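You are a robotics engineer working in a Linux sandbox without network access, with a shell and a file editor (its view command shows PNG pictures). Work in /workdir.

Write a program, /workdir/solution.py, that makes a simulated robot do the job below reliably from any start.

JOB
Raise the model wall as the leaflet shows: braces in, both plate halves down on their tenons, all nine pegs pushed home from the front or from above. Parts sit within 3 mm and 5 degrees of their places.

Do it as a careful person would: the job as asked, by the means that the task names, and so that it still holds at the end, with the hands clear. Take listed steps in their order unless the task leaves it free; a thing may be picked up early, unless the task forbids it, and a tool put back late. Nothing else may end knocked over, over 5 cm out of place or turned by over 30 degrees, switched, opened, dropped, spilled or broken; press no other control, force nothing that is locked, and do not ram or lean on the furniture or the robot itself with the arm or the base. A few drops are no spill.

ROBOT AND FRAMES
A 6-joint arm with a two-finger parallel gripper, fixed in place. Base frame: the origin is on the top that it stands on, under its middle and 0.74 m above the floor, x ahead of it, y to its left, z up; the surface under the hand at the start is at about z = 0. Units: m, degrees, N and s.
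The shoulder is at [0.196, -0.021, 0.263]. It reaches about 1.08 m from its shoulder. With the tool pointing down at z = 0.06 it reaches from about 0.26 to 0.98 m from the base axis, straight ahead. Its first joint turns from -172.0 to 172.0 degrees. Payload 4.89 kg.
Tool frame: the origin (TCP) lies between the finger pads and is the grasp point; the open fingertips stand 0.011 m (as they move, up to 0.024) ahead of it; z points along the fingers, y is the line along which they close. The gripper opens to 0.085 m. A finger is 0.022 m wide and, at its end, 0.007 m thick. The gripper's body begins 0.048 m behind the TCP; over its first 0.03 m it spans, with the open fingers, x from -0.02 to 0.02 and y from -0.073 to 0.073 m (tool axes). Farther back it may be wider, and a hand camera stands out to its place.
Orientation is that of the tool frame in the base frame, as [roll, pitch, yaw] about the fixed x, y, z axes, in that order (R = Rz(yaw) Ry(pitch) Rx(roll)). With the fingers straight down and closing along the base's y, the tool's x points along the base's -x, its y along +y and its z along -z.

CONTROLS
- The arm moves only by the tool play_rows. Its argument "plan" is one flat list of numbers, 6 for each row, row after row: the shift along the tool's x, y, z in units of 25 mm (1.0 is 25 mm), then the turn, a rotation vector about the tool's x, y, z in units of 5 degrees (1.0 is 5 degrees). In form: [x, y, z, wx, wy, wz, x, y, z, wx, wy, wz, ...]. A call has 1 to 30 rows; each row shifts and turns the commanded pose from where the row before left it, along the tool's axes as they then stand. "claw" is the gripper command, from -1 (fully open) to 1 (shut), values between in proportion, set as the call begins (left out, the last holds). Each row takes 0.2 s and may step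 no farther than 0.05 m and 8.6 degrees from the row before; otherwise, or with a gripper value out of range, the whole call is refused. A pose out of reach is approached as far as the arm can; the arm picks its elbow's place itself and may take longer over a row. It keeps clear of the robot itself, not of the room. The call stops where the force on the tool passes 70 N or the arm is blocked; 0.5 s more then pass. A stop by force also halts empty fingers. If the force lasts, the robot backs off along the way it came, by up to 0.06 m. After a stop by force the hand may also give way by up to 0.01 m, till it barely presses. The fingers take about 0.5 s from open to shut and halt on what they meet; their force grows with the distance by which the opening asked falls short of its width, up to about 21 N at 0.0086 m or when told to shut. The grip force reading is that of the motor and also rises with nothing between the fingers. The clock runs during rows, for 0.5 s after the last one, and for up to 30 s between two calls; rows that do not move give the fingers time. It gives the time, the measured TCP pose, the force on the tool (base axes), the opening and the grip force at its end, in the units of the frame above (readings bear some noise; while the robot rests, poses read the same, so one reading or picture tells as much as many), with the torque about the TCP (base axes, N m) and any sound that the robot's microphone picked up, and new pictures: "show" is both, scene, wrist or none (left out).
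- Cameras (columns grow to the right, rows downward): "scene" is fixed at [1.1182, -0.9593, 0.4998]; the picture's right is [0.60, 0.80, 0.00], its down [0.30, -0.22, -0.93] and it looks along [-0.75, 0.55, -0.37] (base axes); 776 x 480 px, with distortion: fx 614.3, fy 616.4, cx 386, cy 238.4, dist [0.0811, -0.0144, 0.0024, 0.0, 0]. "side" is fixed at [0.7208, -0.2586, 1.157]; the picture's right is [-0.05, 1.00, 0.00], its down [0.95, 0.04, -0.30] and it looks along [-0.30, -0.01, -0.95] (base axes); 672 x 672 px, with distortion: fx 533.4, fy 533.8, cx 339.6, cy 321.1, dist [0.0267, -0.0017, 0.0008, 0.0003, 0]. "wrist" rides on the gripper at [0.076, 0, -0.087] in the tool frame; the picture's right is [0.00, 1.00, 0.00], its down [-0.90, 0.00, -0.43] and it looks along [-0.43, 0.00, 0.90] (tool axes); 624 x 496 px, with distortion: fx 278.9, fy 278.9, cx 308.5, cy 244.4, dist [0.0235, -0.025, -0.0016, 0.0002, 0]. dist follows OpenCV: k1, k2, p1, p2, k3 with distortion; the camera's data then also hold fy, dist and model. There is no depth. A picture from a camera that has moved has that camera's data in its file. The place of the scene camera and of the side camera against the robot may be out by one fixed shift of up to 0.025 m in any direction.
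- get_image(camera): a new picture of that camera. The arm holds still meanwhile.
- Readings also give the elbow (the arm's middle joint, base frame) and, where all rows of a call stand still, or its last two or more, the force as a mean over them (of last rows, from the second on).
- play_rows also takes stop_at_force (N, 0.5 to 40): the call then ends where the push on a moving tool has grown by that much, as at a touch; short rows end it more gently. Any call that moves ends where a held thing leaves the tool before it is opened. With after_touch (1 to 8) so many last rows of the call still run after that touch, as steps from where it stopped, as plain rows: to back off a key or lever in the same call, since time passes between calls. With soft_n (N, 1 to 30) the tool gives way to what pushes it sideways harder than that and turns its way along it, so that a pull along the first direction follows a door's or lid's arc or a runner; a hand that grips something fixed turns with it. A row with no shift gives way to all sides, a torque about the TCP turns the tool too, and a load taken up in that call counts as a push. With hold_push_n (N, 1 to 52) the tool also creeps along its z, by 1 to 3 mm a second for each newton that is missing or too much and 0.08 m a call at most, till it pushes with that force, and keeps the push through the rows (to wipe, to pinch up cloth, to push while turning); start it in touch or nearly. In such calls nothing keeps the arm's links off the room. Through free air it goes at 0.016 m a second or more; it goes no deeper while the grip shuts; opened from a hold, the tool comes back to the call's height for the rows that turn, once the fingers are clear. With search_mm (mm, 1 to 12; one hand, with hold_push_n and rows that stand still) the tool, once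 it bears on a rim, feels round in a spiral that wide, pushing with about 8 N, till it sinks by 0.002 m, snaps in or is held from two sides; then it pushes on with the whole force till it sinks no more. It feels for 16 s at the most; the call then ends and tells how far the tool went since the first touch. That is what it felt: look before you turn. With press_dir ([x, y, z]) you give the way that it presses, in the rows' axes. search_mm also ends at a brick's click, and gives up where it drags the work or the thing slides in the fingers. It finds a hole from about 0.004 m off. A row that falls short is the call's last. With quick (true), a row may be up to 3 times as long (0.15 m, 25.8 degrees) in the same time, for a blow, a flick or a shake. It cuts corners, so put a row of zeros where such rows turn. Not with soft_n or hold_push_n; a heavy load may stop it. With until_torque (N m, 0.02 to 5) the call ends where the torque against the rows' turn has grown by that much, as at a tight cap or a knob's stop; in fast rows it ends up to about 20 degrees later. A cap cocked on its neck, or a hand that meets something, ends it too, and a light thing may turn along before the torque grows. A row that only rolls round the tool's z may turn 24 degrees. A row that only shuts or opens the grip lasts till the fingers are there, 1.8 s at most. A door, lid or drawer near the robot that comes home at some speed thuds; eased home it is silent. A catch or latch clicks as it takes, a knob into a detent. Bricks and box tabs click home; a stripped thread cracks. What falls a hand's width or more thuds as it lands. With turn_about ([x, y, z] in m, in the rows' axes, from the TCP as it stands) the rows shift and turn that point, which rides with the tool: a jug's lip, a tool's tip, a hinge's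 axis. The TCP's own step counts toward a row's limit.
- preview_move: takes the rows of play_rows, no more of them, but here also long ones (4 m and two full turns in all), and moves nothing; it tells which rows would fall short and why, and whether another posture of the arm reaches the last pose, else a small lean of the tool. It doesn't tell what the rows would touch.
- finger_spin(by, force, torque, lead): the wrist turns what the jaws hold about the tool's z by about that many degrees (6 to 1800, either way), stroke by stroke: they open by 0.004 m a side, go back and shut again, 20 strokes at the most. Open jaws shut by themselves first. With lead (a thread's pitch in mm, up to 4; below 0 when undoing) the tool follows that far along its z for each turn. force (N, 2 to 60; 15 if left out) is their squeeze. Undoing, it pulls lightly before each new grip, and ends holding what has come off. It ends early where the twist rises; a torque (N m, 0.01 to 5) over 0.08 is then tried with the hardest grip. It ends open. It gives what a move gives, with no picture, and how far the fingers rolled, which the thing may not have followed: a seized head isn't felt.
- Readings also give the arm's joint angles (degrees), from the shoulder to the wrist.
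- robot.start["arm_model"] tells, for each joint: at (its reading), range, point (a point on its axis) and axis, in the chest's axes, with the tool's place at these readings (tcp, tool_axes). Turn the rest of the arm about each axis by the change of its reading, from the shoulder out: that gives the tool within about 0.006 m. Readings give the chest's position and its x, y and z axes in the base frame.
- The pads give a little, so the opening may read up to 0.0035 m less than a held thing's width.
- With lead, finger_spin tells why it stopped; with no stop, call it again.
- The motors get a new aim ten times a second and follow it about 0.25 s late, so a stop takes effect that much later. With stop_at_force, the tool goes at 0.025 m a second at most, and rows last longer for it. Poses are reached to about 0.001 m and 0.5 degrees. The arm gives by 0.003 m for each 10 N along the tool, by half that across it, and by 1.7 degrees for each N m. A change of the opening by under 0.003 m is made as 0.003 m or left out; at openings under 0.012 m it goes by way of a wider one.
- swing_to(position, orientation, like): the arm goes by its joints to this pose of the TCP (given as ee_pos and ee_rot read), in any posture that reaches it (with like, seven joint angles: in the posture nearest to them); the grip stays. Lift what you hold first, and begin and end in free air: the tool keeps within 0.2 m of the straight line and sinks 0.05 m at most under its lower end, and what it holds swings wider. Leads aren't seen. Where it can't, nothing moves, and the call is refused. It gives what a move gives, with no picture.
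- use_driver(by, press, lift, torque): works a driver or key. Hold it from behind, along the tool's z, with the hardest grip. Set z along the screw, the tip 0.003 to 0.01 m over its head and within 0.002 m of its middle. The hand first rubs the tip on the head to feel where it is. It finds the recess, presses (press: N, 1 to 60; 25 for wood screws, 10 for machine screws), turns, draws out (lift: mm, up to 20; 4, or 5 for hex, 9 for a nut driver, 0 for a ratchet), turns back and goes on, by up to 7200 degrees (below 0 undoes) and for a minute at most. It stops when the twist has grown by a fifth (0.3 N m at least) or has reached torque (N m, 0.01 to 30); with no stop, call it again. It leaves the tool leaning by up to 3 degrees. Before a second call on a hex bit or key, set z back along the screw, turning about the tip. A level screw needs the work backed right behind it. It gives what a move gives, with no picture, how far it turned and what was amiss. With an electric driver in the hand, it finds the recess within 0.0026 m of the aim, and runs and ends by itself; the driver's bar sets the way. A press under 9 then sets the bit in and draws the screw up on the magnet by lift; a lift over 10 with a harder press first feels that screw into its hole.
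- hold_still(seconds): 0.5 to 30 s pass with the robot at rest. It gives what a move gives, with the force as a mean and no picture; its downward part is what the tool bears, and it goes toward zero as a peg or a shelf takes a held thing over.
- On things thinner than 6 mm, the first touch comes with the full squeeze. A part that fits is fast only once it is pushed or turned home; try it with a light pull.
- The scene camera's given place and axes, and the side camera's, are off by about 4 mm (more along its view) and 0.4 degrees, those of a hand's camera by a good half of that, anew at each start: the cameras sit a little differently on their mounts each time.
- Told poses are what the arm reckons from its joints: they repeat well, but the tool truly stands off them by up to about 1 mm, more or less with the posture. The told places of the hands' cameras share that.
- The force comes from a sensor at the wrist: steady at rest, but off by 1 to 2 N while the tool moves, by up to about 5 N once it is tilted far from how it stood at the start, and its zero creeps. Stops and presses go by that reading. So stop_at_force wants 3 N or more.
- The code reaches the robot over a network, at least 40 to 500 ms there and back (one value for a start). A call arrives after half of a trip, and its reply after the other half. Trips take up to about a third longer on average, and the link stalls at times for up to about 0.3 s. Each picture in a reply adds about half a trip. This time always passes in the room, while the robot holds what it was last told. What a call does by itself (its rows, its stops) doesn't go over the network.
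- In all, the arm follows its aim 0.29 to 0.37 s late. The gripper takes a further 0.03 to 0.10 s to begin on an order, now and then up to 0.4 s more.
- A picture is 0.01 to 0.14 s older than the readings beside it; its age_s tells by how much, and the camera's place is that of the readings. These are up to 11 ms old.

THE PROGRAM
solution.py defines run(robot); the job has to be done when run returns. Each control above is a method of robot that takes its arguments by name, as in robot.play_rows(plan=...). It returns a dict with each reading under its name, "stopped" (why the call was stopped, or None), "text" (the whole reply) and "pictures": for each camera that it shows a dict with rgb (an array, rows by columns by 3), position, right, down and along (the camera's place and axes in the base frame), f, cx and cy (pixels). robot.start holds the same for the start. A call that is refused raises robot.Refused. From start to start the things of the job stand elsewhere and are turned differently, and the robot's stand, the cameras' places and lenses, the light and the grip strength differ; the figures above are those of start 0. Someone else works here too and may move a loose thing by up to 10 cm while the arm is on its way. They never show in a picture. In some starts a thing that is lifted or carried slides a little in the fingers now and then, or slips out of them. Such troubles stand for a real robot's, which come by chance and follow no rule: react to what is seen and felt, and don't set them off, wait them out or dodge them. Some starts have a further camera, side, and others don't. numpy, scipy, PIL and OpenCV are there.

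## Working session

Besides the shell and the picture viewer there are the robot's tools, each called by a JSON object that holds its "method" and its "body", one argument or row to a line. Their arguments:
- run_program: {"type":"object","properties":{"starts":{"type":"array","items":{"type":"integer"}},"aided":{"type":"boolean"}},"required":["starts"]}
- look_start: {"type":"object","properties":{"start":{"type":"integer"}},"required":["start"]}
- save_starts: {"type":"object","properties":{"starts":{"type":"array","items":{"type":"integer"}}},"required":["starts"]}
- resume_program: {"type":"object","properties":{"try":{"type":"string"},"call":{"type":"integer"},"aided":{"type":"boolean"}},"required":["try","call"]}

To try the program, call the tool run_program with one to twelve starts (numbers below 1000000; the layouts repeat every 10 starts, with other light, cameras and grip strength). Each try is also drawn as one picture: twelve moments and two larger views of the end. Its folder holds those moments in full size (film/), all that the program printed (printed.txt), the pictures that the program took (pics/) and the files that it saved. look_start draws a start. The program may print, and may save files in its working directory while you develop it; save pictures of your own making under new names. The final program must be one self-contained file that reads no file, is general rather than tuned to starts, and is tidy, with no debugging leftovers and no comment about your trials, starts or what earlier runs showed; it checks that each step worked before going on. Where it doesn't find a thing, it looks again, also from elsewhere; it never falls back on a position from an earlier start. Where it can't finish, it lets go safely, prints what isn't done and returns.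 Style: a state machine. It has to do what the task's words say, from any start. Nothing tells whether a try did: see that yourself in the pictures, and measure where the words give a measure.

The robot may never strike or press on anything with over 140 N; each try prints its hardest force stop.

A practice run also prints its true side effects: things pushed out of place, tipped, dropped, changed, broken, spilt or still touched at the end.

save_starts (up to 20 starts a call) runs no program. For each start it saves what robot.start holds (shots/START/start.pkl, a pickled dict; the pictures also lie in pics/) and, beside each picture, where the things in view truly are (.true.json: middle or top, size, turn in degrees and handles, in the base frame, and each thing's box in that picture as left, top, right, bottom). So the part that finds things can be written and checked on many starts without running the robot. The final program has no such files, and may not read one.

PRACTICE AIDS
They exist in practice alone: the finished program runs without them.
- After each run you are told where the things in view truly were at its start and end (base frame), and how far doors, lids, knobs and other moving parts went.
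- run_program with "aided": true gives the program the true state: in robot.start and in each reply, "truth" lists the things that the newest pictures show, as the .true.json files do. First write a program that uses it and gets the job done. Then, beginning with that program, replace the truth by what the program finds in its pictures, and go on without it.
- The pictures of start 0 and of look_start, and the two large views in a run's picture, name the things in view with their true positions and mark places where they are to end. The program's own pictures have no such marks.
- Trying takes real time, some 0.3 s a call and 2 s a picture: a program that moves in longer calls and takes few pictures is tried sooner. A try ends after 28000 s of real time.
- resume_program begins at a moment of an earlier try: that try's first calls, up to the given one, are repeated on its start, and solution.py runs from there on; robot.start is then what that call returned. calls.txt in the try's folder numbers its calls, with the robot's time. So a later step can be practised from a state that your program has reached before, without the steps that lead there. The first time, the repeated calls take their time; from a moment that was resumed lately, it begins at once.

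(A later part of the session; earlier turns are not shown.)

```bash
cd /workdir; cat src/70_arm.py src/80_bench.py
```

```text
# ---------------------------------------------------------------- the arm

class Trouble(Exception):
    """A step didn't go as planned."""


class Slipped(Trouble):
    """What the hand held has left it."""


class Arm:
    """Moves the tool through poses, and keeps what the robot last told."""

    def __init__(self, robot):
        self.robot = robot
        self.kinematics = Kinematics(robot.start)
        self.read(robot.start)
        self.aim = self.tool
        self.camera = HandCamera(inverse(self.tool) @ camera_pose(robot.start["pictures"]["wrist"]))

    def read(self, reply):
        self.reply = reply
        self.tool = pose(reply["ee_pos"], Rotation.from_euler("xyz", reply["ee_rot"], degrees=True).as_matrix())
        self.force, self.moment = np.array(reply["ft_force"]), np.array(reply["moment"])
        self.opening = reply["grip_width"]

    def rows(self, poses):
        steps = [inverse(A) @ B for A, B in zip([self.aim] + poses, poses)]
        return [float(v) for step in steps for v in np.append(step[:3, 3] / 0.025, rotvec(step) / DEG / 5)]

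    def can_follow(self, poses):
        """Asks the robot whether it would get through these poses."""
        some = poses[::-1][::1 + (len(poses) - 1) // 30][::-1]
        try:
            return not self.robot.preview_move(plan=self.rows(some)).get("would fall short")
        except self.robot.Refused:
            return False

    def play(self, poses, rest=0, **options):
        """Runs through the poses; returns why the robot stopped short, if it did."""
        poses = list(poses)
        poses += [poses[-1] if poses else self.aim] * rest
        for first in range(0, len(poses), 30):
            chunk, last = poses[first:first + 30], first + 30 >= len(poses)
            self.read(self.robot.play_rows(plan=self.rows(chunk), **{k: v for k, v in options.items() if last or k != "show"}))
            stopped = self.reply["stopped"] or ("out of reach" if "out of reach" in self.reply["text"] else None)
            if stopped:
                self.aim = self.tool if "now the measured one" in stopped else self.nearest([self.aim] + chunk)
                if "left the tool" in stopped:
                    raise Slipped("the part slipped out of the fingers")
                return stopped
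            self.aim = chunk[-1]
        return None

    def nearest(self, poses):
        """The pose on a path that the tool has got to."""
        fine = [T for A, B in zip(poses, poses[1:]) for T in [A] + line(A, B, 0.3 * MM, 0.2)]
        best = min(fine, key=lambda T: np.dot(apart(T, self.tool), (1, 0.002)))
        return best if np.dot(apart(best, self.tool), (1, 0.002)) < 0.01 else self.tool

    def grip(self, opening):
        """Sets the fingers to an opening; 0 is the hardest grip."""
        claw = np.interp(opening, (0, 7.9 * MM, 47.2 * MM, 71.9 * MM, FULL_OPENING), (1, 0.8, -0.1, -0.7, -1))
        self.play([], rest=6, claw=float(claw))

    def picture(self):
        return View(self.robot.get_image(camera="wrist")["pictures"]["wrist"], self.camera, self.tool, self.opening)

    def move(self, poses, **options):
        """A move through free air that ends at rest. The commanded pose drifts, so it is taken anew from the readings."""
        stopped = self.play(poses, rest=2, **options)
        if stopped:
            raise Trouble(stopped)
        self.aim = pose((self.aim[:3, 3] + self.tool[:3, 3]) / 2, self.aim[:3, :3] @ spin(0.3 * rotvec(inverse(self.aim) @ self.tool)))

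    def look(self, poses=()):
        """Ends such a move with a picture of the hand's camera."""
        self.move(poses, show="wrist")
        return View(self.reply["pictures"]["wrist"], self.camera, self.tool, self.opening)

    def settle(self, goal, points, way):
        """Brings points that ride with the tool to where the goal has them, closely in all but the given direction."""
        for allowed in (0.45, 0.5, 0.6, 0.8, np.inf):
            self.move(line(self.aim, goal, 0.012, 4))
            misses = np.cross(apply(self.tool, points) - apply(goal, points), way)
            if np.linalg.norm(misses, axis=1).max() < allowed * MM and apart(self.tool, goal)[1] < allowed:
                break
            # The arm ignores very small steps, so it comes again from farther off.
            self.play([moved(self.aim, -2 * MM * way) @ turn(EX, 0.5)], rest=1)

    def feed(self, way, distance, force, step=2.5 * MM):
        """Advances step by step till the tool has gone the distance or pushes with this force; returns the push."""
        start, free, push = self.tool[:3, 3], self.force, 0.0
        for _ in range(int((distance + force * 0.4 * MM) / step) + 2):
            left = distance - (self.tool[:3, 3] - start) @ way
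            if left < 0.5 * MM or push > force or np.linalg.norm(self.force - free) > force + 15:
                break
            if self.play([moved(self.aim, np.clip(left, 1 * MM, step) * way)], rest=1):
                break
            push = (free - self.force) @ way
        return push

# ---------------------------------------------------------------- looking about and getting about

BENCH = (-0.66, 0.64, -0.36, 0.3)
KIT = {BLOCK: 1, POST: 3, BRACE: 4, LOWER: 1, UPPER: 1, PEG: 9}
# How far a part can sit off the wall's own pose, about the points that lead it in (mm, degrees).
PLAY = {POST: (0.4, 0.4, 0.4, 0.8, 0.8, 0.3), BRACE: (0.7, 0.7, 0.7, 1.5, 1.5, 1.5), PEG: (0.4, 0.4, 0.4, 1, 1, 1),
        LOWER: (1, 1, 1, 0.6, 0.4, 0.4), UPPER: (1, 1, 1, 0.6, 0.4, 0.4)}


class Bench:
    """The arm in the room: it travels, looks, and keeps the room's things up to date."""

    def __init__(self, robot):
        self.arm = Arm(robot)
        self.room = Room(self.arm.kinematics)
        self.sill = self.wall = None
        self.built = {}  # Each thing in the wall, and its pose in the wall's frame.
        self.stocked = []  # The pegs that stand in their block.

    def route(self, goal):
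        routes = (route for margin in (0.02, 0.008)
                  for route in itertools.islice(self.room.routes(self.arm.aim, goal, self.arm.opening, margin), 8))
        return next(filter(self.arm.can_follow, routes), None)

    def travel(self, goal):
        """Goes to the goal by a clear route and takes a picture there."""
        poses = self.route(goal)
        if poses is None:
            raise Trouble("no clear route")
        return self.arm.look(poses)

    def viewpoints(self, target, distance, sight, heading):
        """Poses of the tool that show the target, with their cost.

        The camera should look along sight, with its picture's bottom towards heading (None: any way).
        """
        kinematics = self.arm.kinematics
        here = kinematics.joints(self.arm.reply)
        outward = unit((target - kinematics.base) * (1, 1, 0))
        upright = axes(sight, (outward if heading is None else heading) - 0.3 * EZ)
        leans = [(0, 0)] + [(size, way) for size in (12, 25, 40) for way in range(0, 360, 60)]
        for (size, way), roll, farther in itertools.product(leans, (0, 20, -20, 45, -45, 90, -90, 135, -135), (1, 1.25)):
            frame = pose(target, upright) @ turn(leaning(EX, EY, way), size) @ turn(EZ, roll - 90)
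            tool = frame @ shift(z=-distance * farther) @ turn(EX, -14) @ inverse(self.arm.camera.mount)
            q = kinematics.solve(tool)
            if q is not None and kinematics.slack(q) > 8:
                yield size / 12 + abs(roll) / (200 if heading is None else 25) + 8 * (farther - 1) + np.abs(q - here).max(), tool

    def view(self, target, distance, sight=-EZ, heading=None):
        """A picture of the target from the best place that the arm can get to."""
        options = sorted(self.viewpoints(target, distance, unit(sight), heading), key=lambda option: option[0])
        clear = (tool for _, tool in options if self.room.clearance(tool, self.arm.opening, self.room.held) > 0.025)
        for tool in itertools.islice(clear, 6):
            poses = self.route(tool)
            if poses is not None:
                return self.arm.look(poses)
        raise Trouble("no place to look from")

    def wall_view(self, point, distance, sight=-EZ, heading=-EY):
        """The same, with all of it given in the wall's frame."""
        wall = self.sill.pose
        return self.view(apply(wall, np.array(point)), distance, wall[:3, :3] @ sight,
                         None if heading is None else wall[:3, :3] @ heading)

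    def place_view(self, place, distance=0.2):
        """A picture across the way in, which shows how deep a part sits."""
        sight = 0.45 * EY - EZ if place.way[1] else EY - 0.45 * EZ
        return self.wall_view(apply(place.seat, place.shape.centre), distance, sight)

    def find_sill(self):
        arm, base = self.arm, self.arm.kinematics.base
        arm.play(line(arm.aim, moved(arm.aim, max(0.0, 0.42 - arm.aim[2, 3]) * EZ), 0.04), claw=-1.0)
        for bearing in (-20, 20, -55, 55, 0, -85, 90):
            target = base * (1, 1, 0) + 0.4 * leaning(EX, EY, bearing)
            view = self.view(target, 0.58, heading=unit(target - base))
            found = Finder([view], [], pose(target), (-0.45, 0.45, -0.45, 0.45), 5 * MM).find(SILL)
            if found and view.sees(apply(found[0].pose, SILL.outline), ()).mean() > 0.8:
                self.sill = found[0]
                self.room.things = [self.sill]
                self.room.fixtures.append(Thing(LEAFLET, self.sill.pose))
                return view
        raise Trouble("the sill is nowhere to be seen")

    def calibrate(self):
        """Finds where the camera truly sits, from views of the sill from all sides."""
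        stations = [(-0.12, EX * 0.6, -EX), (-0.1, EY * 0.7, -EY), (-0.08, -EX * 0.6, EX), (0.0, -EY * 0.3, -EY), (0.1, EY * 0.5, -EX)]
        views = [self.wall_view((x, 0, 0.04), 0.26, slant - EZ, heading) for x, slant, heading in stations]
        guess = calibrate(self.sill, views)
        if guess.support < 0.6:
            raise Trouble("the sill doesn't look as it should")
        return views

    def sweep(self):
        return [self.wall_view((x, -0.05, 0), 0.48) for x in (0.4, 0.12, -0.16, -0.44)]

    def survey(self):
        """Finds the sill, calibrates the camera and finds the loose parts."""
        self.find_sill()
        near, far = self.calibrate(), self.sweep()
        self.built = {self.sill: pose()}
        self.find_missing(far, self.sill.pose, BENCH, fallen=False)
        guesses = [Guess([thing], pose(thing.centre), (2, 2, 1.5, 0.3, 0.3, 1)) for thing in self.room.things]
        refine(guesses, near + far, self.room.things, farthest=0.7, play=0.3 * MM, free_mount=True)
        self.wall = self.sill.pose
        self.stock_pegs(far)

    def loose(self, shape=None):
        return [t for t in self.room.things if t not in self.built and not t.held and shape in (None, t.shape)]

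    def missing(self, shape):
        return KIT[shape] - sum(thing.shape is shape for thing in self.room.things)

    def forget(self, thing):
        for gone in [thing] + (self.stocked if thing.shape is BLOCK else []):
            self.room.things.remove(gone)
            self.built.pop(gone, None)
        self.stocked = [peg for peg in self.stocked if peg in self.room.things]
        if self.room.held is thing:
            self.room.held = None

    def find_missing(self, views, frame, extent, fallen=True):
        """Searches a patch of the bench for whatever isn't accounted for."""
        finder = Finder(views, self.room.things, frame, extent, 3 * MM)
        for shape in KIT:
            if self.missing(shape) and shape is not PEG:
                self.room.things += finder.find(shape, self.missing(shape), fallen)
        if fallen:
            self.stock_pegs(views)
        if fallen and self.missing(PEG):
            self.room.things += Finder(views, self.room.things, frame, extent, 1.5 * MM).find(PEG, self.missing(PEG), fallen)

    def stock_pegs(self, views):
        """Fills the holes of a newly found block with the pegs that are left, where they show best."""
        if self.loose(BLOCK) and not self.stocked and self.missing(PEG):
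            holes = itertools.product((-BLOCK_PITCH, 0, BLOCK_PITCH), (-BLOCK_PITCH, 0, BLOCK_PITCH), [BLOCK_TOP])
            pegs = [Thing(PEG, self.loose(BLOCK)[0].pose @ pose(np.array(hole) * MM)) for hole in holes]
            shown = {peg: self.fit([Thing(PEG, peg.pose)], views, peg.pose, (0.5,) * 6, farthest=0.7).support for peg in pegs}
            self.stocked = sorted(pegs, key=shown.get)[-self.missing(PEG):]
            self.room.things += self.stocked

    def review(self, views):
        """Brings the loose things that these views show up to date, and forgets those that are gone."""
        for thing in self.loose():
            if thing in self.room.things and thing not in self.stocked:
                others = [other for other in self.room.things if other is not thing]
                showing = [view for view in views if view.sees(apply(thing.pose, thing.shape.outline), others).mean() > 0.6]
                if showing and not self.still_there(thing, sorted(showing, key=lambda view: -view.worth(thing))[:1], 0.7):
                    self.forget(thing)

    def fit(self, things, views, frame, spread, search=True, farthest=0.35):
        guess = Guess(things, frame, spread)
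        if search:
            scan(guess, views, self.room.things, farthest + 0.1)
        refine([guess], views, self.room.things, farthest)
        return guess

    def still_there(self, thing, views, farthest=0.35):
        """Measures a loose thing anew; false if the views don't show it near its known pose."""
        together = self.loose(BLOCK) + self.stocked if thing.shape is BLOCK or thing in self.stocked else [thing]
        guess = self.fit(together, views, pose(thing.centre), (2.5, 2.5, 1.5, 0.2, 0.2, min(4, 0.15 / thing.shape.radius)), farthest=farthest)
        if guess.support < 0.6:
            guess.set(np.zeros(6))
        return guess.support >= 0.6

    def fit_load(self, view):
        """Measures how the held part sits between the pads, where it may have slid or swung."""
        pads, best = shift(z=fingertip(view.opening) - 10 * MM), None
        for play in (1.5, 4, 9):
            guess = self.fit([self.room.held], [view], pads, (play, 0.5, play, 0.5, play, 0.5))
            best = max(best or (0, None), (guess.support, self.room.held.pose), key=lambda fit: fit[0])
            if best[0] > 0.75:
                break
            guess.set(np.zeros(6))
        if best[0] < 0.55:
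            raise Trouble("the part doesn't sit in the fingers as it should")
        self.room.held.pose = best[1]

    def fit_wall(self, views, place):
        """Places all that is built as the arm now reckons it near this place."""
        for thing, seat in self.built.items():
            thing.pose = self.wall @ seat
        standing = [thing for thing in self.built if thing is not place.part]
        guess = self.fit(standing, views, self.wall @ pose(place.tips.mean(0)), (1.5, 2, 1.5, 0.15, 0.15, 0.15))
        if guess.support < 0.4:
            raise Trouble("the wall doesn't look as it should")

    def fit_seated(self, place, views, travel=0.0):
        """Measures a part in its place, which it may lack about this travel (mm) of."""
        spread = np.array(PLAY[place.shape], float) + travel * np.append(np.abs(place.way), [0, 0, 0])
        if self.fit([place.part], views, self.sill.pose @ pose(place.tips.mean(0)), spread).support < 0.45:
            raise Trouble(f"{place.name} doesn't show where it belongs")

    def fit_joint(self, views, place):
        """The same for the wall and then for the one part that takes this place's part."""
        self.fit_wall(views, place)
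        if len(place.hosts) == 1:
            self.fit_seated(place.hosts[0], views)

    def remember(self, part):
        self.built[part] = inverse(self.sill.pose) @ part.pose

    def seat(self, place):
        """The pose of a place's seat as its hosts now stand."""
        back = inverse(self.sill.pose)
        points = place.tips + 18 * MM * EZ * (len(place.hosts) > 1)
        offsets = np.array([apply(back @ host.part.pose @ inverse(host.seat), point) - point
                            for host, point in zip(place.hosts, points)] or [np.zeros(3)])
        if len(offsets) == 1:
            return self.sill.pose @ pose(offsets[0]) @ place.seat
        slope, offset = np.polyfit(points[:, 0], offsets[:, 1], 1)
        middle = (offsets[:, 0].min() + offsets[:, 0].max()) / 2
        return self.sill.pose @ shift(middle, offset) @ turn(EZ, slope / DEG) @ place.seat
```

```bash
cd /workdir; cat src/90_builder.py dev/hooks.py dev/trace.py dev/util.py dev/showfit.py dev/zoom.py dev/t3.py dev/t23.py
```

```text
# ---------------------------------------------------------------- the job, as a state machine

HOVER = 0.06
PLATES = (LOWER, UPPER)
FEED_FORCE = {POST: 9, BRACE: 6, LOWER: 9, UPPER: 9, PEG: 9}
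PRESS_FORCE = {LOWER: 30, UPPER: 30, PEG: 48}
SEATED = 1.8 * MM  # A part that lacks no more than this is home.
NUDGES = [(0, 0), (0, 0), (0, 1), (1, 0), (-1, 0), (0, -1), (1, 1), (-1, 1), (1, -1), (-1, -1), (0, 2), (2, 0), (-2, 0), (0, -2)]


class Builder:
    """Each state is a method that does one step, checks it, and returns the next state."""

    def __init__(self, robot):
        self.bench = Bench(robot)
        self.arm, self.room = self.bench.arm, self.bench.room
        self.places = leaflet()
        self.place = self.job = self.spot = None
        self.views, self.nudges = [], 0
        self.setbacks = self.inspections = 0

    def run(self):
        state = self.survey
        while state:
            state = self.step(state)

    def step(self, state):
        try:
            return state()
        except (Trouble, self.arm.robot.Refused) as trouble:
            print(f"Setback in {state.__name__}: {trouble}")
            self.setbacks += 1
            if isinstance(trouble, Slipped) and self.room.held:
                self.spot = apply(self.arm.tool, self.room.held.centre)
                self.bench.forget(self.room.held)
            if state == self.finish:
                return None
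            return self.recover if self.setbacks < 30 else self.finish

    @property
    def way(self):
        return self.bench.sill.pose[:3, :3] @ self.place.way

    def lacking(self, T):
        """How far a part at this pose is from being home, at its worst joint."""
        tips = apply(inverse(self.place.seat), self.place.tips)
        return ((apply(self.bench.seat(self.place), tips) - apply(T, tips)) @ self.way).max()

    def stations(self, nudge=np.zeros(3)):
        seat = moved(self.bench.seat(self.place), self.bench.sill.pose[:3, :3] @ nudge)
        return self.place.stations(seat @ inverse(self.room.held.pose), self.bench.sill.pose)

    # ---- the usual round

    def survey(self):
        self.bench.survey()
        return self.choose

    def choose(self):
        todo = [place for place in self.places if not place.home]
        if not todo:
            return self.inspect
        self.place = place = todo[0]
        if place.failures > 5:
            return self.finish
        if place.part:
            return self.press
        parts, planner = self.bench.loose(place.shape), Planner(self.room, self.bench.wall)
        if place.shape is POST:
            self.job = planner.first([p for p in todo if p.shape is POST], parts)
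        else:
            self.job = planner.best(place, [p for p in parts if p not in self.bench.stocked]) or planner.best(place, parts)
        if not self.job:
            place.failures += 1
            raise Trouble(f"no part for {place.name} can be taken")
        self.place = self.job.place
        return self.sight_tenons if place.shape in PLATES else self.approach

    def sight_tenons(self):
        """Measures from above the tenons that the plate will hide."""
        bench, place = self.bench, self.place
        middle = place.tips.mean(0)
        views = [bench.wall_view(middle, 0.2, slant - EZ) for slant in (0.4 * EY, -0.1 * EY)]
        bench.fit_wall(views, place)
        for host in place.hosts:
            bench.fit_seated(host, views)
            bench.remember(host.part)
        return self.approach

    def approach(self):
        """Goes over the part and looks whether it still lies there."""
        part, grip = self.job.part, self.job.grip
        self.spot = part.centre
        self.arm.grip(self.job.opening)
        view = self.bench.travel(part.pose @ grip.taking @ shift(z=-HOVER))
        if not self.bench.still_there(part, [view]):
            self.bench.forget(self.bench.loose(BLOCK)[0] if part in self.bench.stocked else part)
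            raise Trouble("the part has been moved")
        return self.grasp

    def grasp(self):
        arm, part, grip = self.arm, self.job.part, self.job.grip
        part.misses.append(grip)
        goal = part.pose @ grip.taking
        if arm.play(line(arm.aim, goal, 5 * MM), rest=1, stop_at_force=6):
            raise Trouble("the fingers met something")
        short = (inverse(arm.tool) @ goal)[:3, 3]
        arm.grip(0)
        if abs(arm.opening - grip.width) > 3.5 * MM:
            raise Trouble("the fingers didn't close on the part")
        self.job.origin = part.pose @ inverse(self.job.symmetry)
        part.pose, part.held, self.room.held = shift(short[0], 0, short[2]) @ inverse(self.job.symmetry @ grip.pose), True, part
        self.bench.stocked = [peg for peg in self.bench.stocked if peg is not part]
        return self.lift

    def lift(self):
        arm = self.arm
        if arm.play(line(arm.aim, moved(arm.aim, HOVER * EZ), 5 * MM), rest=1, stop_at_force=25):
            raise Trouble("the part doesn't come free")
        self.bench.fit_load(arm.picture())
        return self.carry

    def carry(self):
        """Brings the part to where its joint is in sight."""
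        tool = self.bench.wall @ self.place.seat @ inverse(self.room.held.pose)
        self.views = [self.bench.travel(self.place.stations(tool, self.bench.wall)[0])]
        self.bench.fit_load(self.views[0])
        self.bench.fit_joint(self.views, self.place)
        self.nudges = 0
        return self.present

    def present(self):
        """Goes on to the joint's mouth and measures again."""
        stops = [self.arm.aim] + self.stations()
        if self.room.clearance(stops[-1], self.arm.opening, self.room.held) < 0:
            raise Trouble("the part can't be set as it is held")
        self.views.append(self.arm.look(path(stops, 6 * MM)))
        self.bench.fit_load(self.views[-1])
        self.bench.fit_joint(self.views, self.place)
        return self.insert

    def insert(self):
        arm, place, part = self.arm, self.place, self.room.held
        across = np.delete(np.eye(3), np.abs(place.way).argmax(), 0)
        nudge = 1.2 * MM * np.array(NUDGES[self.nudges]) @ across + 0.7 * MM * EX * (place.shape is UPPER)
        mouth = self.stations(nudge)[-1]
        arm.settle(mouth, apply(part.pose @ inverse(place.seat), place.tips), self.way)
        arm.feed(self.way, self.lacking(part.at(arm.tool)) - place.short + 6 * MM * (place.shape is not PEG), FEED_FORCE[place.shape])
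        self.bench.fit_load(arm.picture())
        lacking = self.lacking(part.at(arm.tool))
        if lacking < (place.travel - 12 * MM if place.shape is PEG else 3 * MM):
            arm.play([moved(arm.tool, min(lacking, 0) * self.way)], rest=1)
            return self.release
        self.nudges += 1
        self.views[1:] = [arm.look(line(arm.aim, mouth, 4 * MM))]
        if self.nudges == len(NUDGES):
            raise Trouble(f"{place.name} doesn't go in")
        self.bench.fit_load(self.views[-1])
        self.bench.fit_joint(self.views, place)
        return self.insert

    def release(self):
        arm, place, part = self.arm, self.place, self.room.held
        part.pose, part.held, self.room.held = part.at(arm.tool), False, None
        place.part, self.bench.built[part] = part, place.seat
        if place.shape is PEG:
            spun = axes(place.seat[:3, 2], self.bench.sill.pose[:3, :3].T @ part.pose[:3, 0])
            self.bench.built[part] = pose(place.seat[:3, 3], spun)
        self.views = [self.withdraw(part)]
        return self.check

    def withdraw(self, part):
        """Opens as wide as there is room for, backs off and takes a picture."""
        arm = self.arm
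        others = [thing for thing in self.room.things if thing is not part]
        roomy = [room for room in JAW_ROOMS if self.room.hand_gap(arm.tool, arm.opening + room, others) > 1 * MM]
        arm.grip(arm.opening + max(roomy, default=min(JAW_ROOMS)))
        return arm.look(line(arm.aim, arm.aim @ shift(z=-0.05), 0.01))

    def check(self):
        """Sees whether the part just set is there, and home."""
        place, part, bench = self.place, self.place.part, self.bench
        expected = self.lacking(part.pose)
        if place.shape in PLATES:
            self.views = [bench.place_view(place)]
        bench.fit_joint(self.views, place)
        part.pose = moved(bench.seat(place) @ inverse(place.seat) @ bench.built[part], -max(expected, 0) * self.way)
        bench.fit_seated(place, self.views, 2.5)
        place.home = self.lacking(part.pose) < SEATED
        if place.home and place.shape is BRACE:
            bench.remember(part)
        return self.choose

    def press(self):
        """Pushes a part home with the shut fingertips."""
        arm, place, part = self.arm, self.place, self.place.part
        place.failures += 1
        if place.shape is not PEG:
            raise Trouble("no press yet")
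        point = apply(part.pose, PEG_HEAD * MM * EZ)
        options = []
        for roll in range(0, 360, 30):
            tool = pose(point, axes(self.way, self.bench.sill.pose[:3, 0])) @ turn(EZ, roll) @ shift(z=-fingertip(0))
            poses = [tool @ shift(z=self.lacking(part.pose)), tool @ shift(z=-0.04)]
            options.append((Planner(self.room, self.bench.wall).difficulty(poses, 0, part) + apart(tool, arm.tool)[1] / 200, tool))
        cost, tool = min(options, key=lambda option: option[0])
        if cost == np.inf:
            raise Trouble(f"{place.name} can't be reached")
        arm.grip(0)
        self.bench.travel(tool @ shift(z=-0.01))
        arm.feed(self.way, 0.01 + self.lacking(part.pose) + 0.012, PRESS_FORCE[place.shape])
        part.pose = moved(part.pose, min(self.lacking(part.pose), (arm.tool[:3, 3] - tool[:3, 3]) @ self.way) * self.way)
        self.views = [arm.look(line(arm.aim, tool @ shift(z=-0.03), 0.006))]
        return self.check

    def inspect(self):
        return self.finish

    # ---- when something has gone wrong

    def recover(self):
        if self.room.held or self.place.part:
            return self.finish
        arm = self.arm
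        if self.room.clearance(arm.tool, arm.opening) < 0.02:
            arm.grip(max(arm.opening + 5 * MM, self.job.opening))
            arm.play(line(arm.aim, arm.aim @ shift(z=-0.05), 5 * MM), stop_at_force=10)
        return self.search

    def search(self):
        bench = self.bench
        spot = self.spot * (1, 1, 0)
        views = [bench.view(spot, 0.4)]
        bench.review(views)
        bench.find_missing(views, pose(spot), (-0.3, 0.3, -0.3, 0.3))
        if any(bench.missing(shape) for shape in KIT):
            views = bench.sweep()
            bench.review(views)
            bench.find_missing(views, bench.wall, BENCH)
        return self.choose

    def finish(self):
        undone = [place.name for place in self.places if not place.home]
        print("Not done: " + ", ".join(undone) if undone else "The wall is raised and pegged.")
        return None


def run(robot):
    Builder(robot).run()

# ---- dev hooks
import pickle, time
np.set_printoptions(precision=2, suppress=True, linewidth=200)
LOG = []
_View_init = View.__init__
def _vi(self, picture, camera, tool, opening):
    _View_init(self, picture, camera, tool, opening)
    self.number = len(LOG); LOG.append(1)
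    pickle.dump(dict(picture=picture, tool=tool, mount=camera.mount, opening=opening), open('view%03d.pkl' % self.number, 'wb'))
View.__init__ = _vi
def six(T):
    return np.concatenate([T[:3, 3] / MM, rotvec(T) / DEG])
import io
CALLS = [0]
VERBOSE = True
class Counting:
    def __init__(s, r): s.r = r; s.start = r.start; s.Refused = r.Refused
    def __getattr__(s, n):
        f = getattr(s.r, n)
        def g(**k):
            CALLS[0] += 1
            r = f(**k)
            if isinstance(r, dict) and (r.get('stopped') or 'out of reach' in r.get('text', '')) and VERBOSE: print('   !', CALLS[0], r['text'][:400].replace('\n', ' | '))
            if n == 'preview_move' and r.get('would fall short') and VERBOSE: print('   ? preview', CALLS[0], r['text'][:300].replace('\n', ' | '))
            return r
        return g
def _registry():
    return [SILL, BLOCK, LOWER, UPPER, POST, BRACE, PEG, STAND, LEAFLET] + [g for s in (POST, BRACE, PEG, LOWER, UPPER) for g in GRIPS[s]]
def checkpoint(obj):
    reg = {id(o): k for k, o in enumerate(_registry())}
    G = globals()
    class P(pickle.Pickler):
        def persistent_id(s, o):
            if isinstance(o, Counting): return 'robot'
            if isinstance(o, type) and G.get(o.__name__) is o and o.__module__ == Thing.__module__: return 'cls:' + o.__name__
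            return reg.get(id(o))
    P(open('state%04d.pkl' % CALLS[0], 'wb')).dump(obj)
def restore(path, robot):
    reg = _registry()
    G = globals()
    class U(pickle.Unpickler):
        def persistent_load(s, k): return robot if k == 'robot' else G[k[4:]] if isinstance(k, str) else reg[k]
    CALLS[0] = int(path[-8:-4])
    return U(open(path, 'rb')).load()
def save_fit(name, views, things):
    reg = _registry()
    pickle.dump(([v.number for v in views], [(reg.index(t.shape), t.pose, t.held) for t in things]), open('fit%03d_%s.pkl' % (views[-1].number, name), 'wb'))
def gx(g): return '%s s%.2f n%d' % ((g.x / np.repeat([MM, DEG], 3)).round(1), g.support, g.samples)

# ---- dev trace of the Builder
RESUME = None
NAMES = {SILL: 'sill', BLOCK: 'block', LOWER: 'lower', UPPER: 'upper', POST: 'post', BRACE: 'brace', PEG: 'peg'}
def r1(x): return np.round(x, 1) + 0.0
BUILDER = []
_fit = Bench.fit
def _tfit(self, things, views, frame, spread, *a, **k):
    g = _fit(self, things, views, frame, spread, *a, **k)
    what = 'wall' if things[0].shape is SILL else NAMES[things[0].shape] + (' held' if things[0].held else '')
    rel = ''
    if len(things) == 1 and things[0] in self.built and what != 'wall':
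        rel = str(r1(six(inverse(self.sill.pose @ pose(self.built[things[0]][:3, 3])) @ things[0].pose @ pose(rotation=self.built[things[0]][:3, :3].T))))
    print('    fit', what, 'v%s' % [v.number for v in views], gx(g), rel)
    save_fit('x', views, self.room.things)
    return g
Bench.fit = _tfit
_feed = Arm.feed
def _tfeed(self, way, distance, force, *a, **k):
    R = BUILDER[0].bench.wall[:3, :3]; p0, f0 = self.tool[:3, 3], self.force; rows = []
    play = self.play
    def logged(*a, **k):
        s = play(*a, **k); rows.append(((self.tool[:3, 3] - p0) @ way / MM, R.T @ (self.force - f0), s)); return s
    self.play = logged
    try: r = _feed(self, way, distance, force, *a, **k)
    finally:
        del self.play
        last = np.zeros(3); out = []
        for n, (d, f, s) in enumerate(rows):
            if np.linalg.norm(f - last) > 1.5 or s or n == len(rows) - 1: out.append('%.1f:%d,%d,%d%s' % (d, *np.round(f), ' ' + s if s else '')); last = f
        print('    feed %.1f |' % (distance / MM), ' '.join(out))
    return r
Arm.feed = _tfeed
_lacking = Builder.lacking
def _tlack(self, T):
    r = _lacking(self, T); self.last_lack = r; return r
Builder.lacking = _tlack
_step = Builder.step
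def _tstep(self, state):
    if state.__name__ == 'choose': checkpoint(self)
    t0 = time.time(); self.last_lack = None
    print('%s [%s] call %d t %.0f' % (state.__name__, self.place.name if self.place else '', CALLS[0], self.arm.reply['t']))
    r = _step(self, state)
    if self.last_lack is not None: print('    lacking %.1f' % (self.last_lack / MM))
    if state.__name__ == 'grasp': print('    width %.1f cost %.1f' % (self.arm.opening / MM, self.job.cost))
    return r
Builder.step = _tstep
def run(robot):
    robot = Counting(robot)
    b = restore(RESUME, robot) if RESUME else Builder(robot)
    BUILDER[:] = [b]
    state = b.choose if RESUME else b.survey
    while state: state = b.step(state)
    checkpoint(b)
import sys,time,pickle,json,glob,os; sys.path.insert(0,'/workdir/dev')
from lib import *
from mont import mont
np.set_printoptions(precision=3,suppress=True,linewidth=200)
def from_truth(t):
    c=np.array(t['centre'],float); y=t['yaw']; n=t['name']
    if n=='model post': return Thing(POST,pose(c)@turn(EZ,y)@turn(EY,90)@shift(0,0,-.0695))
    if n=='knee brace': return Thing(BRACE,pose(c)@turn(EZ,y)@shift(0,.005,0))
    if n.startswith('lower'): return Thing(LOWER,pose((c[0],c[1],0))@turn(EZ,y)@shift(.0985,0,0))
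    if n.startswith('upper'): return Thing(UPPER,pose((c[0],c[1],0))@turn(EZ,y)@shift(-.1085,0,0))
    return Thing(PEG,pose((c[0],c[1],.05))@turn(EZ,y))
def overlay(view,things,scale=2,crop=None,farthest=2):
    im=np.ascontiguousarray(view.image[:,:,::-1].astype(np.uint8))
    x0,y0,x1,y1=crop or (0,0,im.shape[1],im.shape[0])
    im=cv2.resize(im[y0:y1,x0:x1],None,fx=scale,fy=scale,interpolation=cv2.INTER_CUBIC)
    for t in things:
        e=Edges(t,view,things,farthest)
        if e.count:
            for p in view.project(apply(t.at(view.tool),e.point)):
                q=((p-(x0,y0)+0.5)*scale-0.5)
                cv2.circle(im,(int(round(q[0]*8)),int(round(q[1]*8))),5,(255,0,255) if t.held else (0,255,0),-1,cv2.LINE_AA,3)
    return im
def load_views(run,numbers=None,calibrated=True):
    files=sorted(glob.glob(f'/workdir/runs/{run}/view*.pkl'))
    if numbers is not None: files=[f'/workdir/runs/{run}/view{k:03d}.pkl' for k in numbers]
    ds=[pickle.load(open(f,'rb')) for f in files]
    cam=HandCamera(ds[-1]['mount'])
    return [View(d['picture'],cam,d['tool'] if 'tool' in d else camera_pose(d['picture'])@inverse(d['told']),d['opening']) for d in ds]
def six(T): return np.concatenate([T[:3,3]/MM,rotvec(T)/DEG])
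def rpy(T): return np.concatenate([T[:3,3]/MM,Rotation.from_matrix(T[:3,:3]).as_euler('xyz',degrees=True)])
SH=[SILL, BLOCK, LOWER, UPPER, POST, BRACE, PEG]
def why(room,tool,opening,ignore=(),load=None):
    K=room.kinematics; q=K.solve(tool)
    if q is None: return 'no ik'
    others=[t for t in room.things+room.fixtures if not t.held and t not in ignore]; m=np.vstack(room.links(q))[6:]
    names={SILL:'sill',BLOCK:'block',LOWER:'lower',UPPER:'upper',POST:'post',BRACE:'brace',PEG:'peg',STAND:'stand',LEAFLET:'leaflet'}
    r=[(room.gap(m[:,:3],[o],m[:,3])+.005,'arm-'+names[o.shape]) for o in others]+[(room.hand_gap(tool,opening,[o]),'hand-'+names[o.shape]) for o in others]
    if load: r+=[(room.load_gap(tool,load,[o]),'load-'+names[o.shape]) for o in others]
    r+=[(room.own_room(room.links(q),apply(tool,gripper_shape(opening)[0][::6])),'self')]
    r.sort(); return np.round(q/DEG).astype(int).tolist(),round(room.clearance(tool,opening,load,ignore)*1e3,1),[(round(a*1e3,1),b) for a,b in r[:2]]
import lib as _lib
def load_state(path):
    G=vars(_lib); reg=[SILL, BLOCK, LOWER, UPPER, POST, BRACE, PEG, STAND, LEAFLET] + [g for s in (POST, BRACE, PEG, LOWER, UPPER) for g in GRIPS[s]]
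    class U(pickle.Unpickler):
        def persistent_load(s,k): return None if k=='robot' else G[k[4:]] if isinstance(k,str) else reg[k]
    return U(open(path,'rb')).load()
def residuals(thing,view,things,farthest=.35,least=4):
    e=Edges(thing,view,things,farthest)
    if not e.count: return
    pts,grad,miss,clear=e.match(3)
    T=thing.at(view.tool); g=grad@T[:3,:3]
    key=[tuple(np.round(np.concatenate([p-t*(p@t),t])*[1e3,1e3,1e3,1,1,1],1)) for p,t in zip(e.point,[thing.shape.tangent[np.flatnonzero((thing.shape.point==p).all(1))[0]] for p in e.point])]
    for k in sorted(set(key)):
        m=np.array([x==k for x in key])&(clear>.2)
        if m.sum()>=least:
            gm=g[m].mean(0); d=np.median(miss[m])
            print('  at',np.round(e.point[m].mean(0)*1e3,1),'t',np.array(k[3:]),'n',m.sum(),'rim' if e.rim[m][0] else 'crease' if e.crease[m][0] else 'sil','px %.2f sd %.2f'%(d,miss[m].std()),'mm',np.round(gm/(gm@gm)*d*1e3,2))
from util import *
def load_fit(run,f):
    nums,things=pickle.load(open(f,'rb'))
    vs=load_views(run,nums)
    return vs,[Thing(SH[k],T,h) for k,T,h in things]
if __name__=='__main__':
    run=sys.argv[1]; ims=[]
    for pat in sys.argv[2:]:
        for f in sorted(glob.glob(f'/workdir/runs/{run}/fit{pat}*.pkl')):
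            vs,things=load_fit(run,f)
            ims+=[overlay(v,things,1.3,farthest=.4) for v in vs]
    while len(ims)%2: ims.append(ims[0]*0)
    cv2.imwrite('/workdir/v/a.png',np.vstack([np.hstack(ims[i:i+2]) for i in range(0,len(ims),2)]))
from showfit import *
# python3 dev/zoom.py RUN x0,y0,x1,y1 scale n n n ... ; top row raw, bottom row overlay
run=sys.argv[1]; crop=tuple(map(int,sys.argv[2].split(','))); sc=float(sys.argv[3]); cols=[]
for n in sys.argv[4:]:
    f=sorted(glob.glob(f'/workdir/runs/{run}/fit{int(n):03d}*.pkl'))
    if f: vs,things=load_fit(run,f[0]); v=vs[-1]
    else: v=load_views(run,[int(n)])[0]; things=[]
    v0=v.image; v.image=255*(v0/255)**.6
    cols.append(np.vstack([overlay(v,[],sc,crop),overlay(v,things,sc,crop,farthest=.4)]))
cv2.imwrite('/workdir/v/a.png',np.hstack(cols))
from util import *
s=pickle.load(open('shots/0/start.pkl','rb')); K=Kinematics(s)
L=pickle.load(open('dev/layouts.pkl','rb'))
for lay in map(int,sys.argv[1:]):
    room=Room(K); room.things=[Thing(SH[k],T) for k,T in L[lay]]; W=room.things[0].pose; B=room.things[1].pose
    room.things+=[Thing(PEG,B@shift(i*.04,j*.04,.05)) for i in(-1,0,1) for j in (-1,0,1)]
    room.fixtures.append(Thing(LEAFLET,W)); pl=Planner(room,W)
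    used=[]; out=[]; t0=time.time(); P=leaflet()
    while P:
        p=P[0]; parts=[t for t in room.things if t.shape is p.shape and t not in used]
        h=pl.first([x for x in P if x.shape is POST],parts) if p.shape is POST else pl.best(p,parts)
        if not h: out.append(p.name+' NONE'); P.remove(p); continue
        p=h.place; P.remove(p); used.append(h.part); T=W@p.seat@h.symmetry@h.grip.pose; G=h.part.pose@h.grip.pose; Tw=inverse(W)@T
        out.append(f"{p.name.replace("the ","")[:2]}{p.name[-1]} {h.cost:.1f}"+(f" s{K.slack(K.solve(G)):.0f}/{K.slack(K.solve(T)):.0f} z{np.round(Tw[:3,2]*10).astype(int).tolist()}".replace(', ',',') if p.shape is POST else ''))
        h.part.pose=W@p.seat
    print('layout',lay,round(time.time()-t0),' | '.join(out))
from showfit import *
b=load_state('runs/025_start24/state0370.pkl'); room=b.room
print(b.bench.missing(PEG),[rpy(inverse(b.bench.wall)@t.pose) for t in b.bench.loose(PEG) if t not in b.bench.stocked])
for nums in ([28],[29,30,31,32]):
    vs=load_views('025_start24',nums); t0=time.time()
    f=Finder(vs,room.things,b.bench.wall,BENCH,1.5*MM)
    for side in UNDERSIDES[PEG]:
        for sc,T in f.matches(PEG,side)[:4]:
            su,t=f.fit(PEG,T); print(round(sc,2),rpy(inverse(b.bench.wall)@T),round(su,2),rpy(inverse(b.bench.wall)@t.pose))
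    print(time.time()-t0)
```

```bash
cd /workdir; ls runs | tail -8; ls runs/025_start24 | head -20; ls runs/026* 2>/dev/null | head; ls start0/pics; cat start0/pics/000_scene.json | head -30
```

```text
021_start1
022_start1
023_start21
023_start24
024_start24
025_start24
026_start24
027_start24
calls.txt
film
film.png
fit001_x.pkl
fit002_x.pkl
fit003_x.pkl
fit004_x.pkl
fit005_x.pkl
fit006_x.pkl
fit008_x.pkl
fit010_x.pkl
fit011_x.pkl
fit012_x.pkl
fit013_x.pkl
fit014_x.pkl
fit015_x.pkl
fit017_x.pkl
fit018_x.pkl
fit019_x.pkl
fit020_x.pkl
calls.txt
film
film.png
pics
printed.txt
solution.py
000_scene.json
000_scene.png
000_side.json
000_side.png
000_wrist.json
000_wrist.png
{"position": [1.1182, -0.9593, 0.4998], "right": [0.5969, 0.8023, 0.0], "down": [0.2961, -0.2202, -0.9294], "along": [-0.7457, 0.5547, -0.369], "f": 614.3, "cx": 386.0, "cy": 238.4, "fy": 616.4, "dist": [0.0811, -0.0144, 0.0024, 0.0, 0], "model": "radial", "age_s": 0.101}
```

View /workdir/start0/pics/000_scene.png

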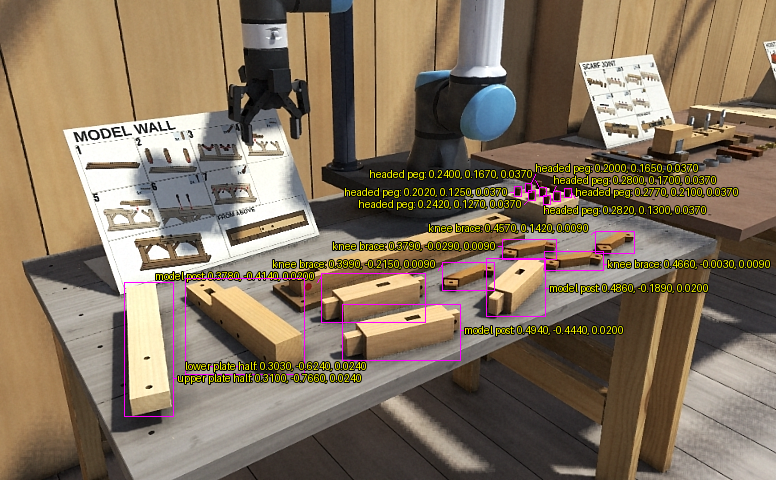

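```bash
cd /workdir; cat runs/026_start24/printed.txt | head -60; echo ------; cat runs/027_start24/printed.txt | head -80; cat dev/ex8.py dev/ex9.py
```

```text
Traceback (most recent call last):
  File "solution.py", line 1759, in run
    v = bench.travel(best[1]); bench.fit_joint([v], p); print(p.name, v.number)
  File "solution.py", line 1212, in travel
    raise Trouble("no clear route")
<run_path>.Trouble: no clear route
------
0.04580534285662917 [ -1.88  75.13  50.04  -2.84 137.26  13.45]
    fit wall v[0] [-0.8 -1.7 -0.1 -0.1 -0.   0.4] s0.34 n519 
the wall doesn't look as it should
0.00010501312780501724 [  3.19  68.79  64.23   8.04 133.19   9.17]
    fit wall v[1] [ 0.8  0.2  0.  -0.1  0.1  0.1] s0.79 n686 
    fit lower v[1] [-0.  -0.1 -0.  -0.1  0.  -0.1] s0.96 n357 [ 0.  -0.2  0.  -0.1  0.  -0.1]
peg 4 1
6.973849141924331e-05 [  7.14  65.63  71.47  14.08 129.91   6.22]
    fit wall v[2] [ 0.7  0.8 -0.1 -0.3  0.1  0.2] s0.78 n1060 
    fit lower v[2] [ 0.1 -0.4  0.1 -0.1 -0.  -0.1] s0.92 n380 [ 0.1 -0.6  0.1 -0.1  0.  -0.1]
peg 5 2
6.973849141924331e-05 [ 13.6   62.27  79.32  21.15 124.42   1.96]
    fit wall v[3] [ 0.4  0.6 -0.2 -0.2  0.   0.2] s0.70 n1027 
    fit lower v[3] [-0.5  0.7  0.5  1.   0.   0.2] s0.86 n241 [-0.5  1.1  0.4  1.   0.   0.2]
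peg 6 3
0.00010501312780501724 [ 20.86  60.14  84.38  26.24 118.08  -2.21]
    fit wall v[4] [ 0.6  0.2  0.1 -0.  -0.  -0. ] s0.72 n883 
    fit upper v[4] [ 0.5  1.   0.1  0.2 -0.1 -0.8] s0.97 n286 [ 0.5  3.3 -0.1  0.2 -0.1 -0.8]
peg 7 4
0.00010501312780501724 [ 28.26  59.13  86.73  29.17 111.51  -5.97]
    fit wall v[5] [ 0.6  0.3 -0.4 -0.2  0.  -0.2] s0.79 n893 
    fit upper v[5] [ 0.4  0.4  0.3  0.1 -0.  -0.8] s0.97 n355 [ 0.4  2.6  0.3  0.1  0.  -0.8]
peg 8 5
0.0001239115002084007 [ 36.54  59.04  86.75  30.26 104.08  -9.79]
    fit wall v[6] [ 0.5  0.7  0.1 -0.3 -0.1 -0.4] s0.80 n558 
    fit upper v[6] [ 0.6 -0.2 -0.  -0.1  0.1 -0.6] s0.96 n269 [ 0.6  1.5  0.3 -0.1  0.1 -0.6]
peg 9 6

def run(robot):
    b = Bench(robot); arm = b.arm; out = []
    look = arm.look
    def logged(poses=()):
        v = look(poses); out.append((arm.reply['t'], arm.tool, camera_pose(arm.reply['pictures']['wrist']), arm.aim)); return v
    arm.look = logged
    b.find_sill(); b.calibrate()
    rng = np.random.default_rng(0)
    for k in range(22):
        a = rng.uniform(0, 360)
        try: b.wall_view((rng.choice([-.215, 0, .235]), 0, .04), rng.uniform(.15, .22), leaning(EX, EY, a) * rng.uniform(.2, 1.2) - EZ, leaning(EX, EY, rng.uniform(0, 360)))
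        except Trouble as e: print(e)
    pickle.dump((out, b.sill.pose), open('A.pkl', 'wb'))
def run(robot):
    robot = Counting(robot); b = restore(RESUME, robot); BUILDER[:] = [b]; bench = b.bench
    b.arm.grip(0.06)
    for p in b.places[-7:]:
        eye = bench.wall @ pose(p.seat[:3, 3] - 0.15 * EY, axes(EY, EZ))
        best = None
        for roll in range(0, 360, 15):
          for lean in (0, 10, 20):
            tool = eye @ turn(EZ, roll) @ turn(EX, -lean) @ inverse(b.arm.camera.mount)
            c = Planner(b.room, bench.wall).difficulty([tool], 0.06, None) + lean / 30 + apart(tool, b.arm.tool)[1] / 2000
            if best is None or c < best[0]: best = c, tool
        print(best[0], b.arm.kinematics.solve(best[1]) / DEG)
        try: v = bench.travel(best[1]); bench.fit_joint([v], p); print(p.name, v.number)
        except Trouble as e: print(e)
```

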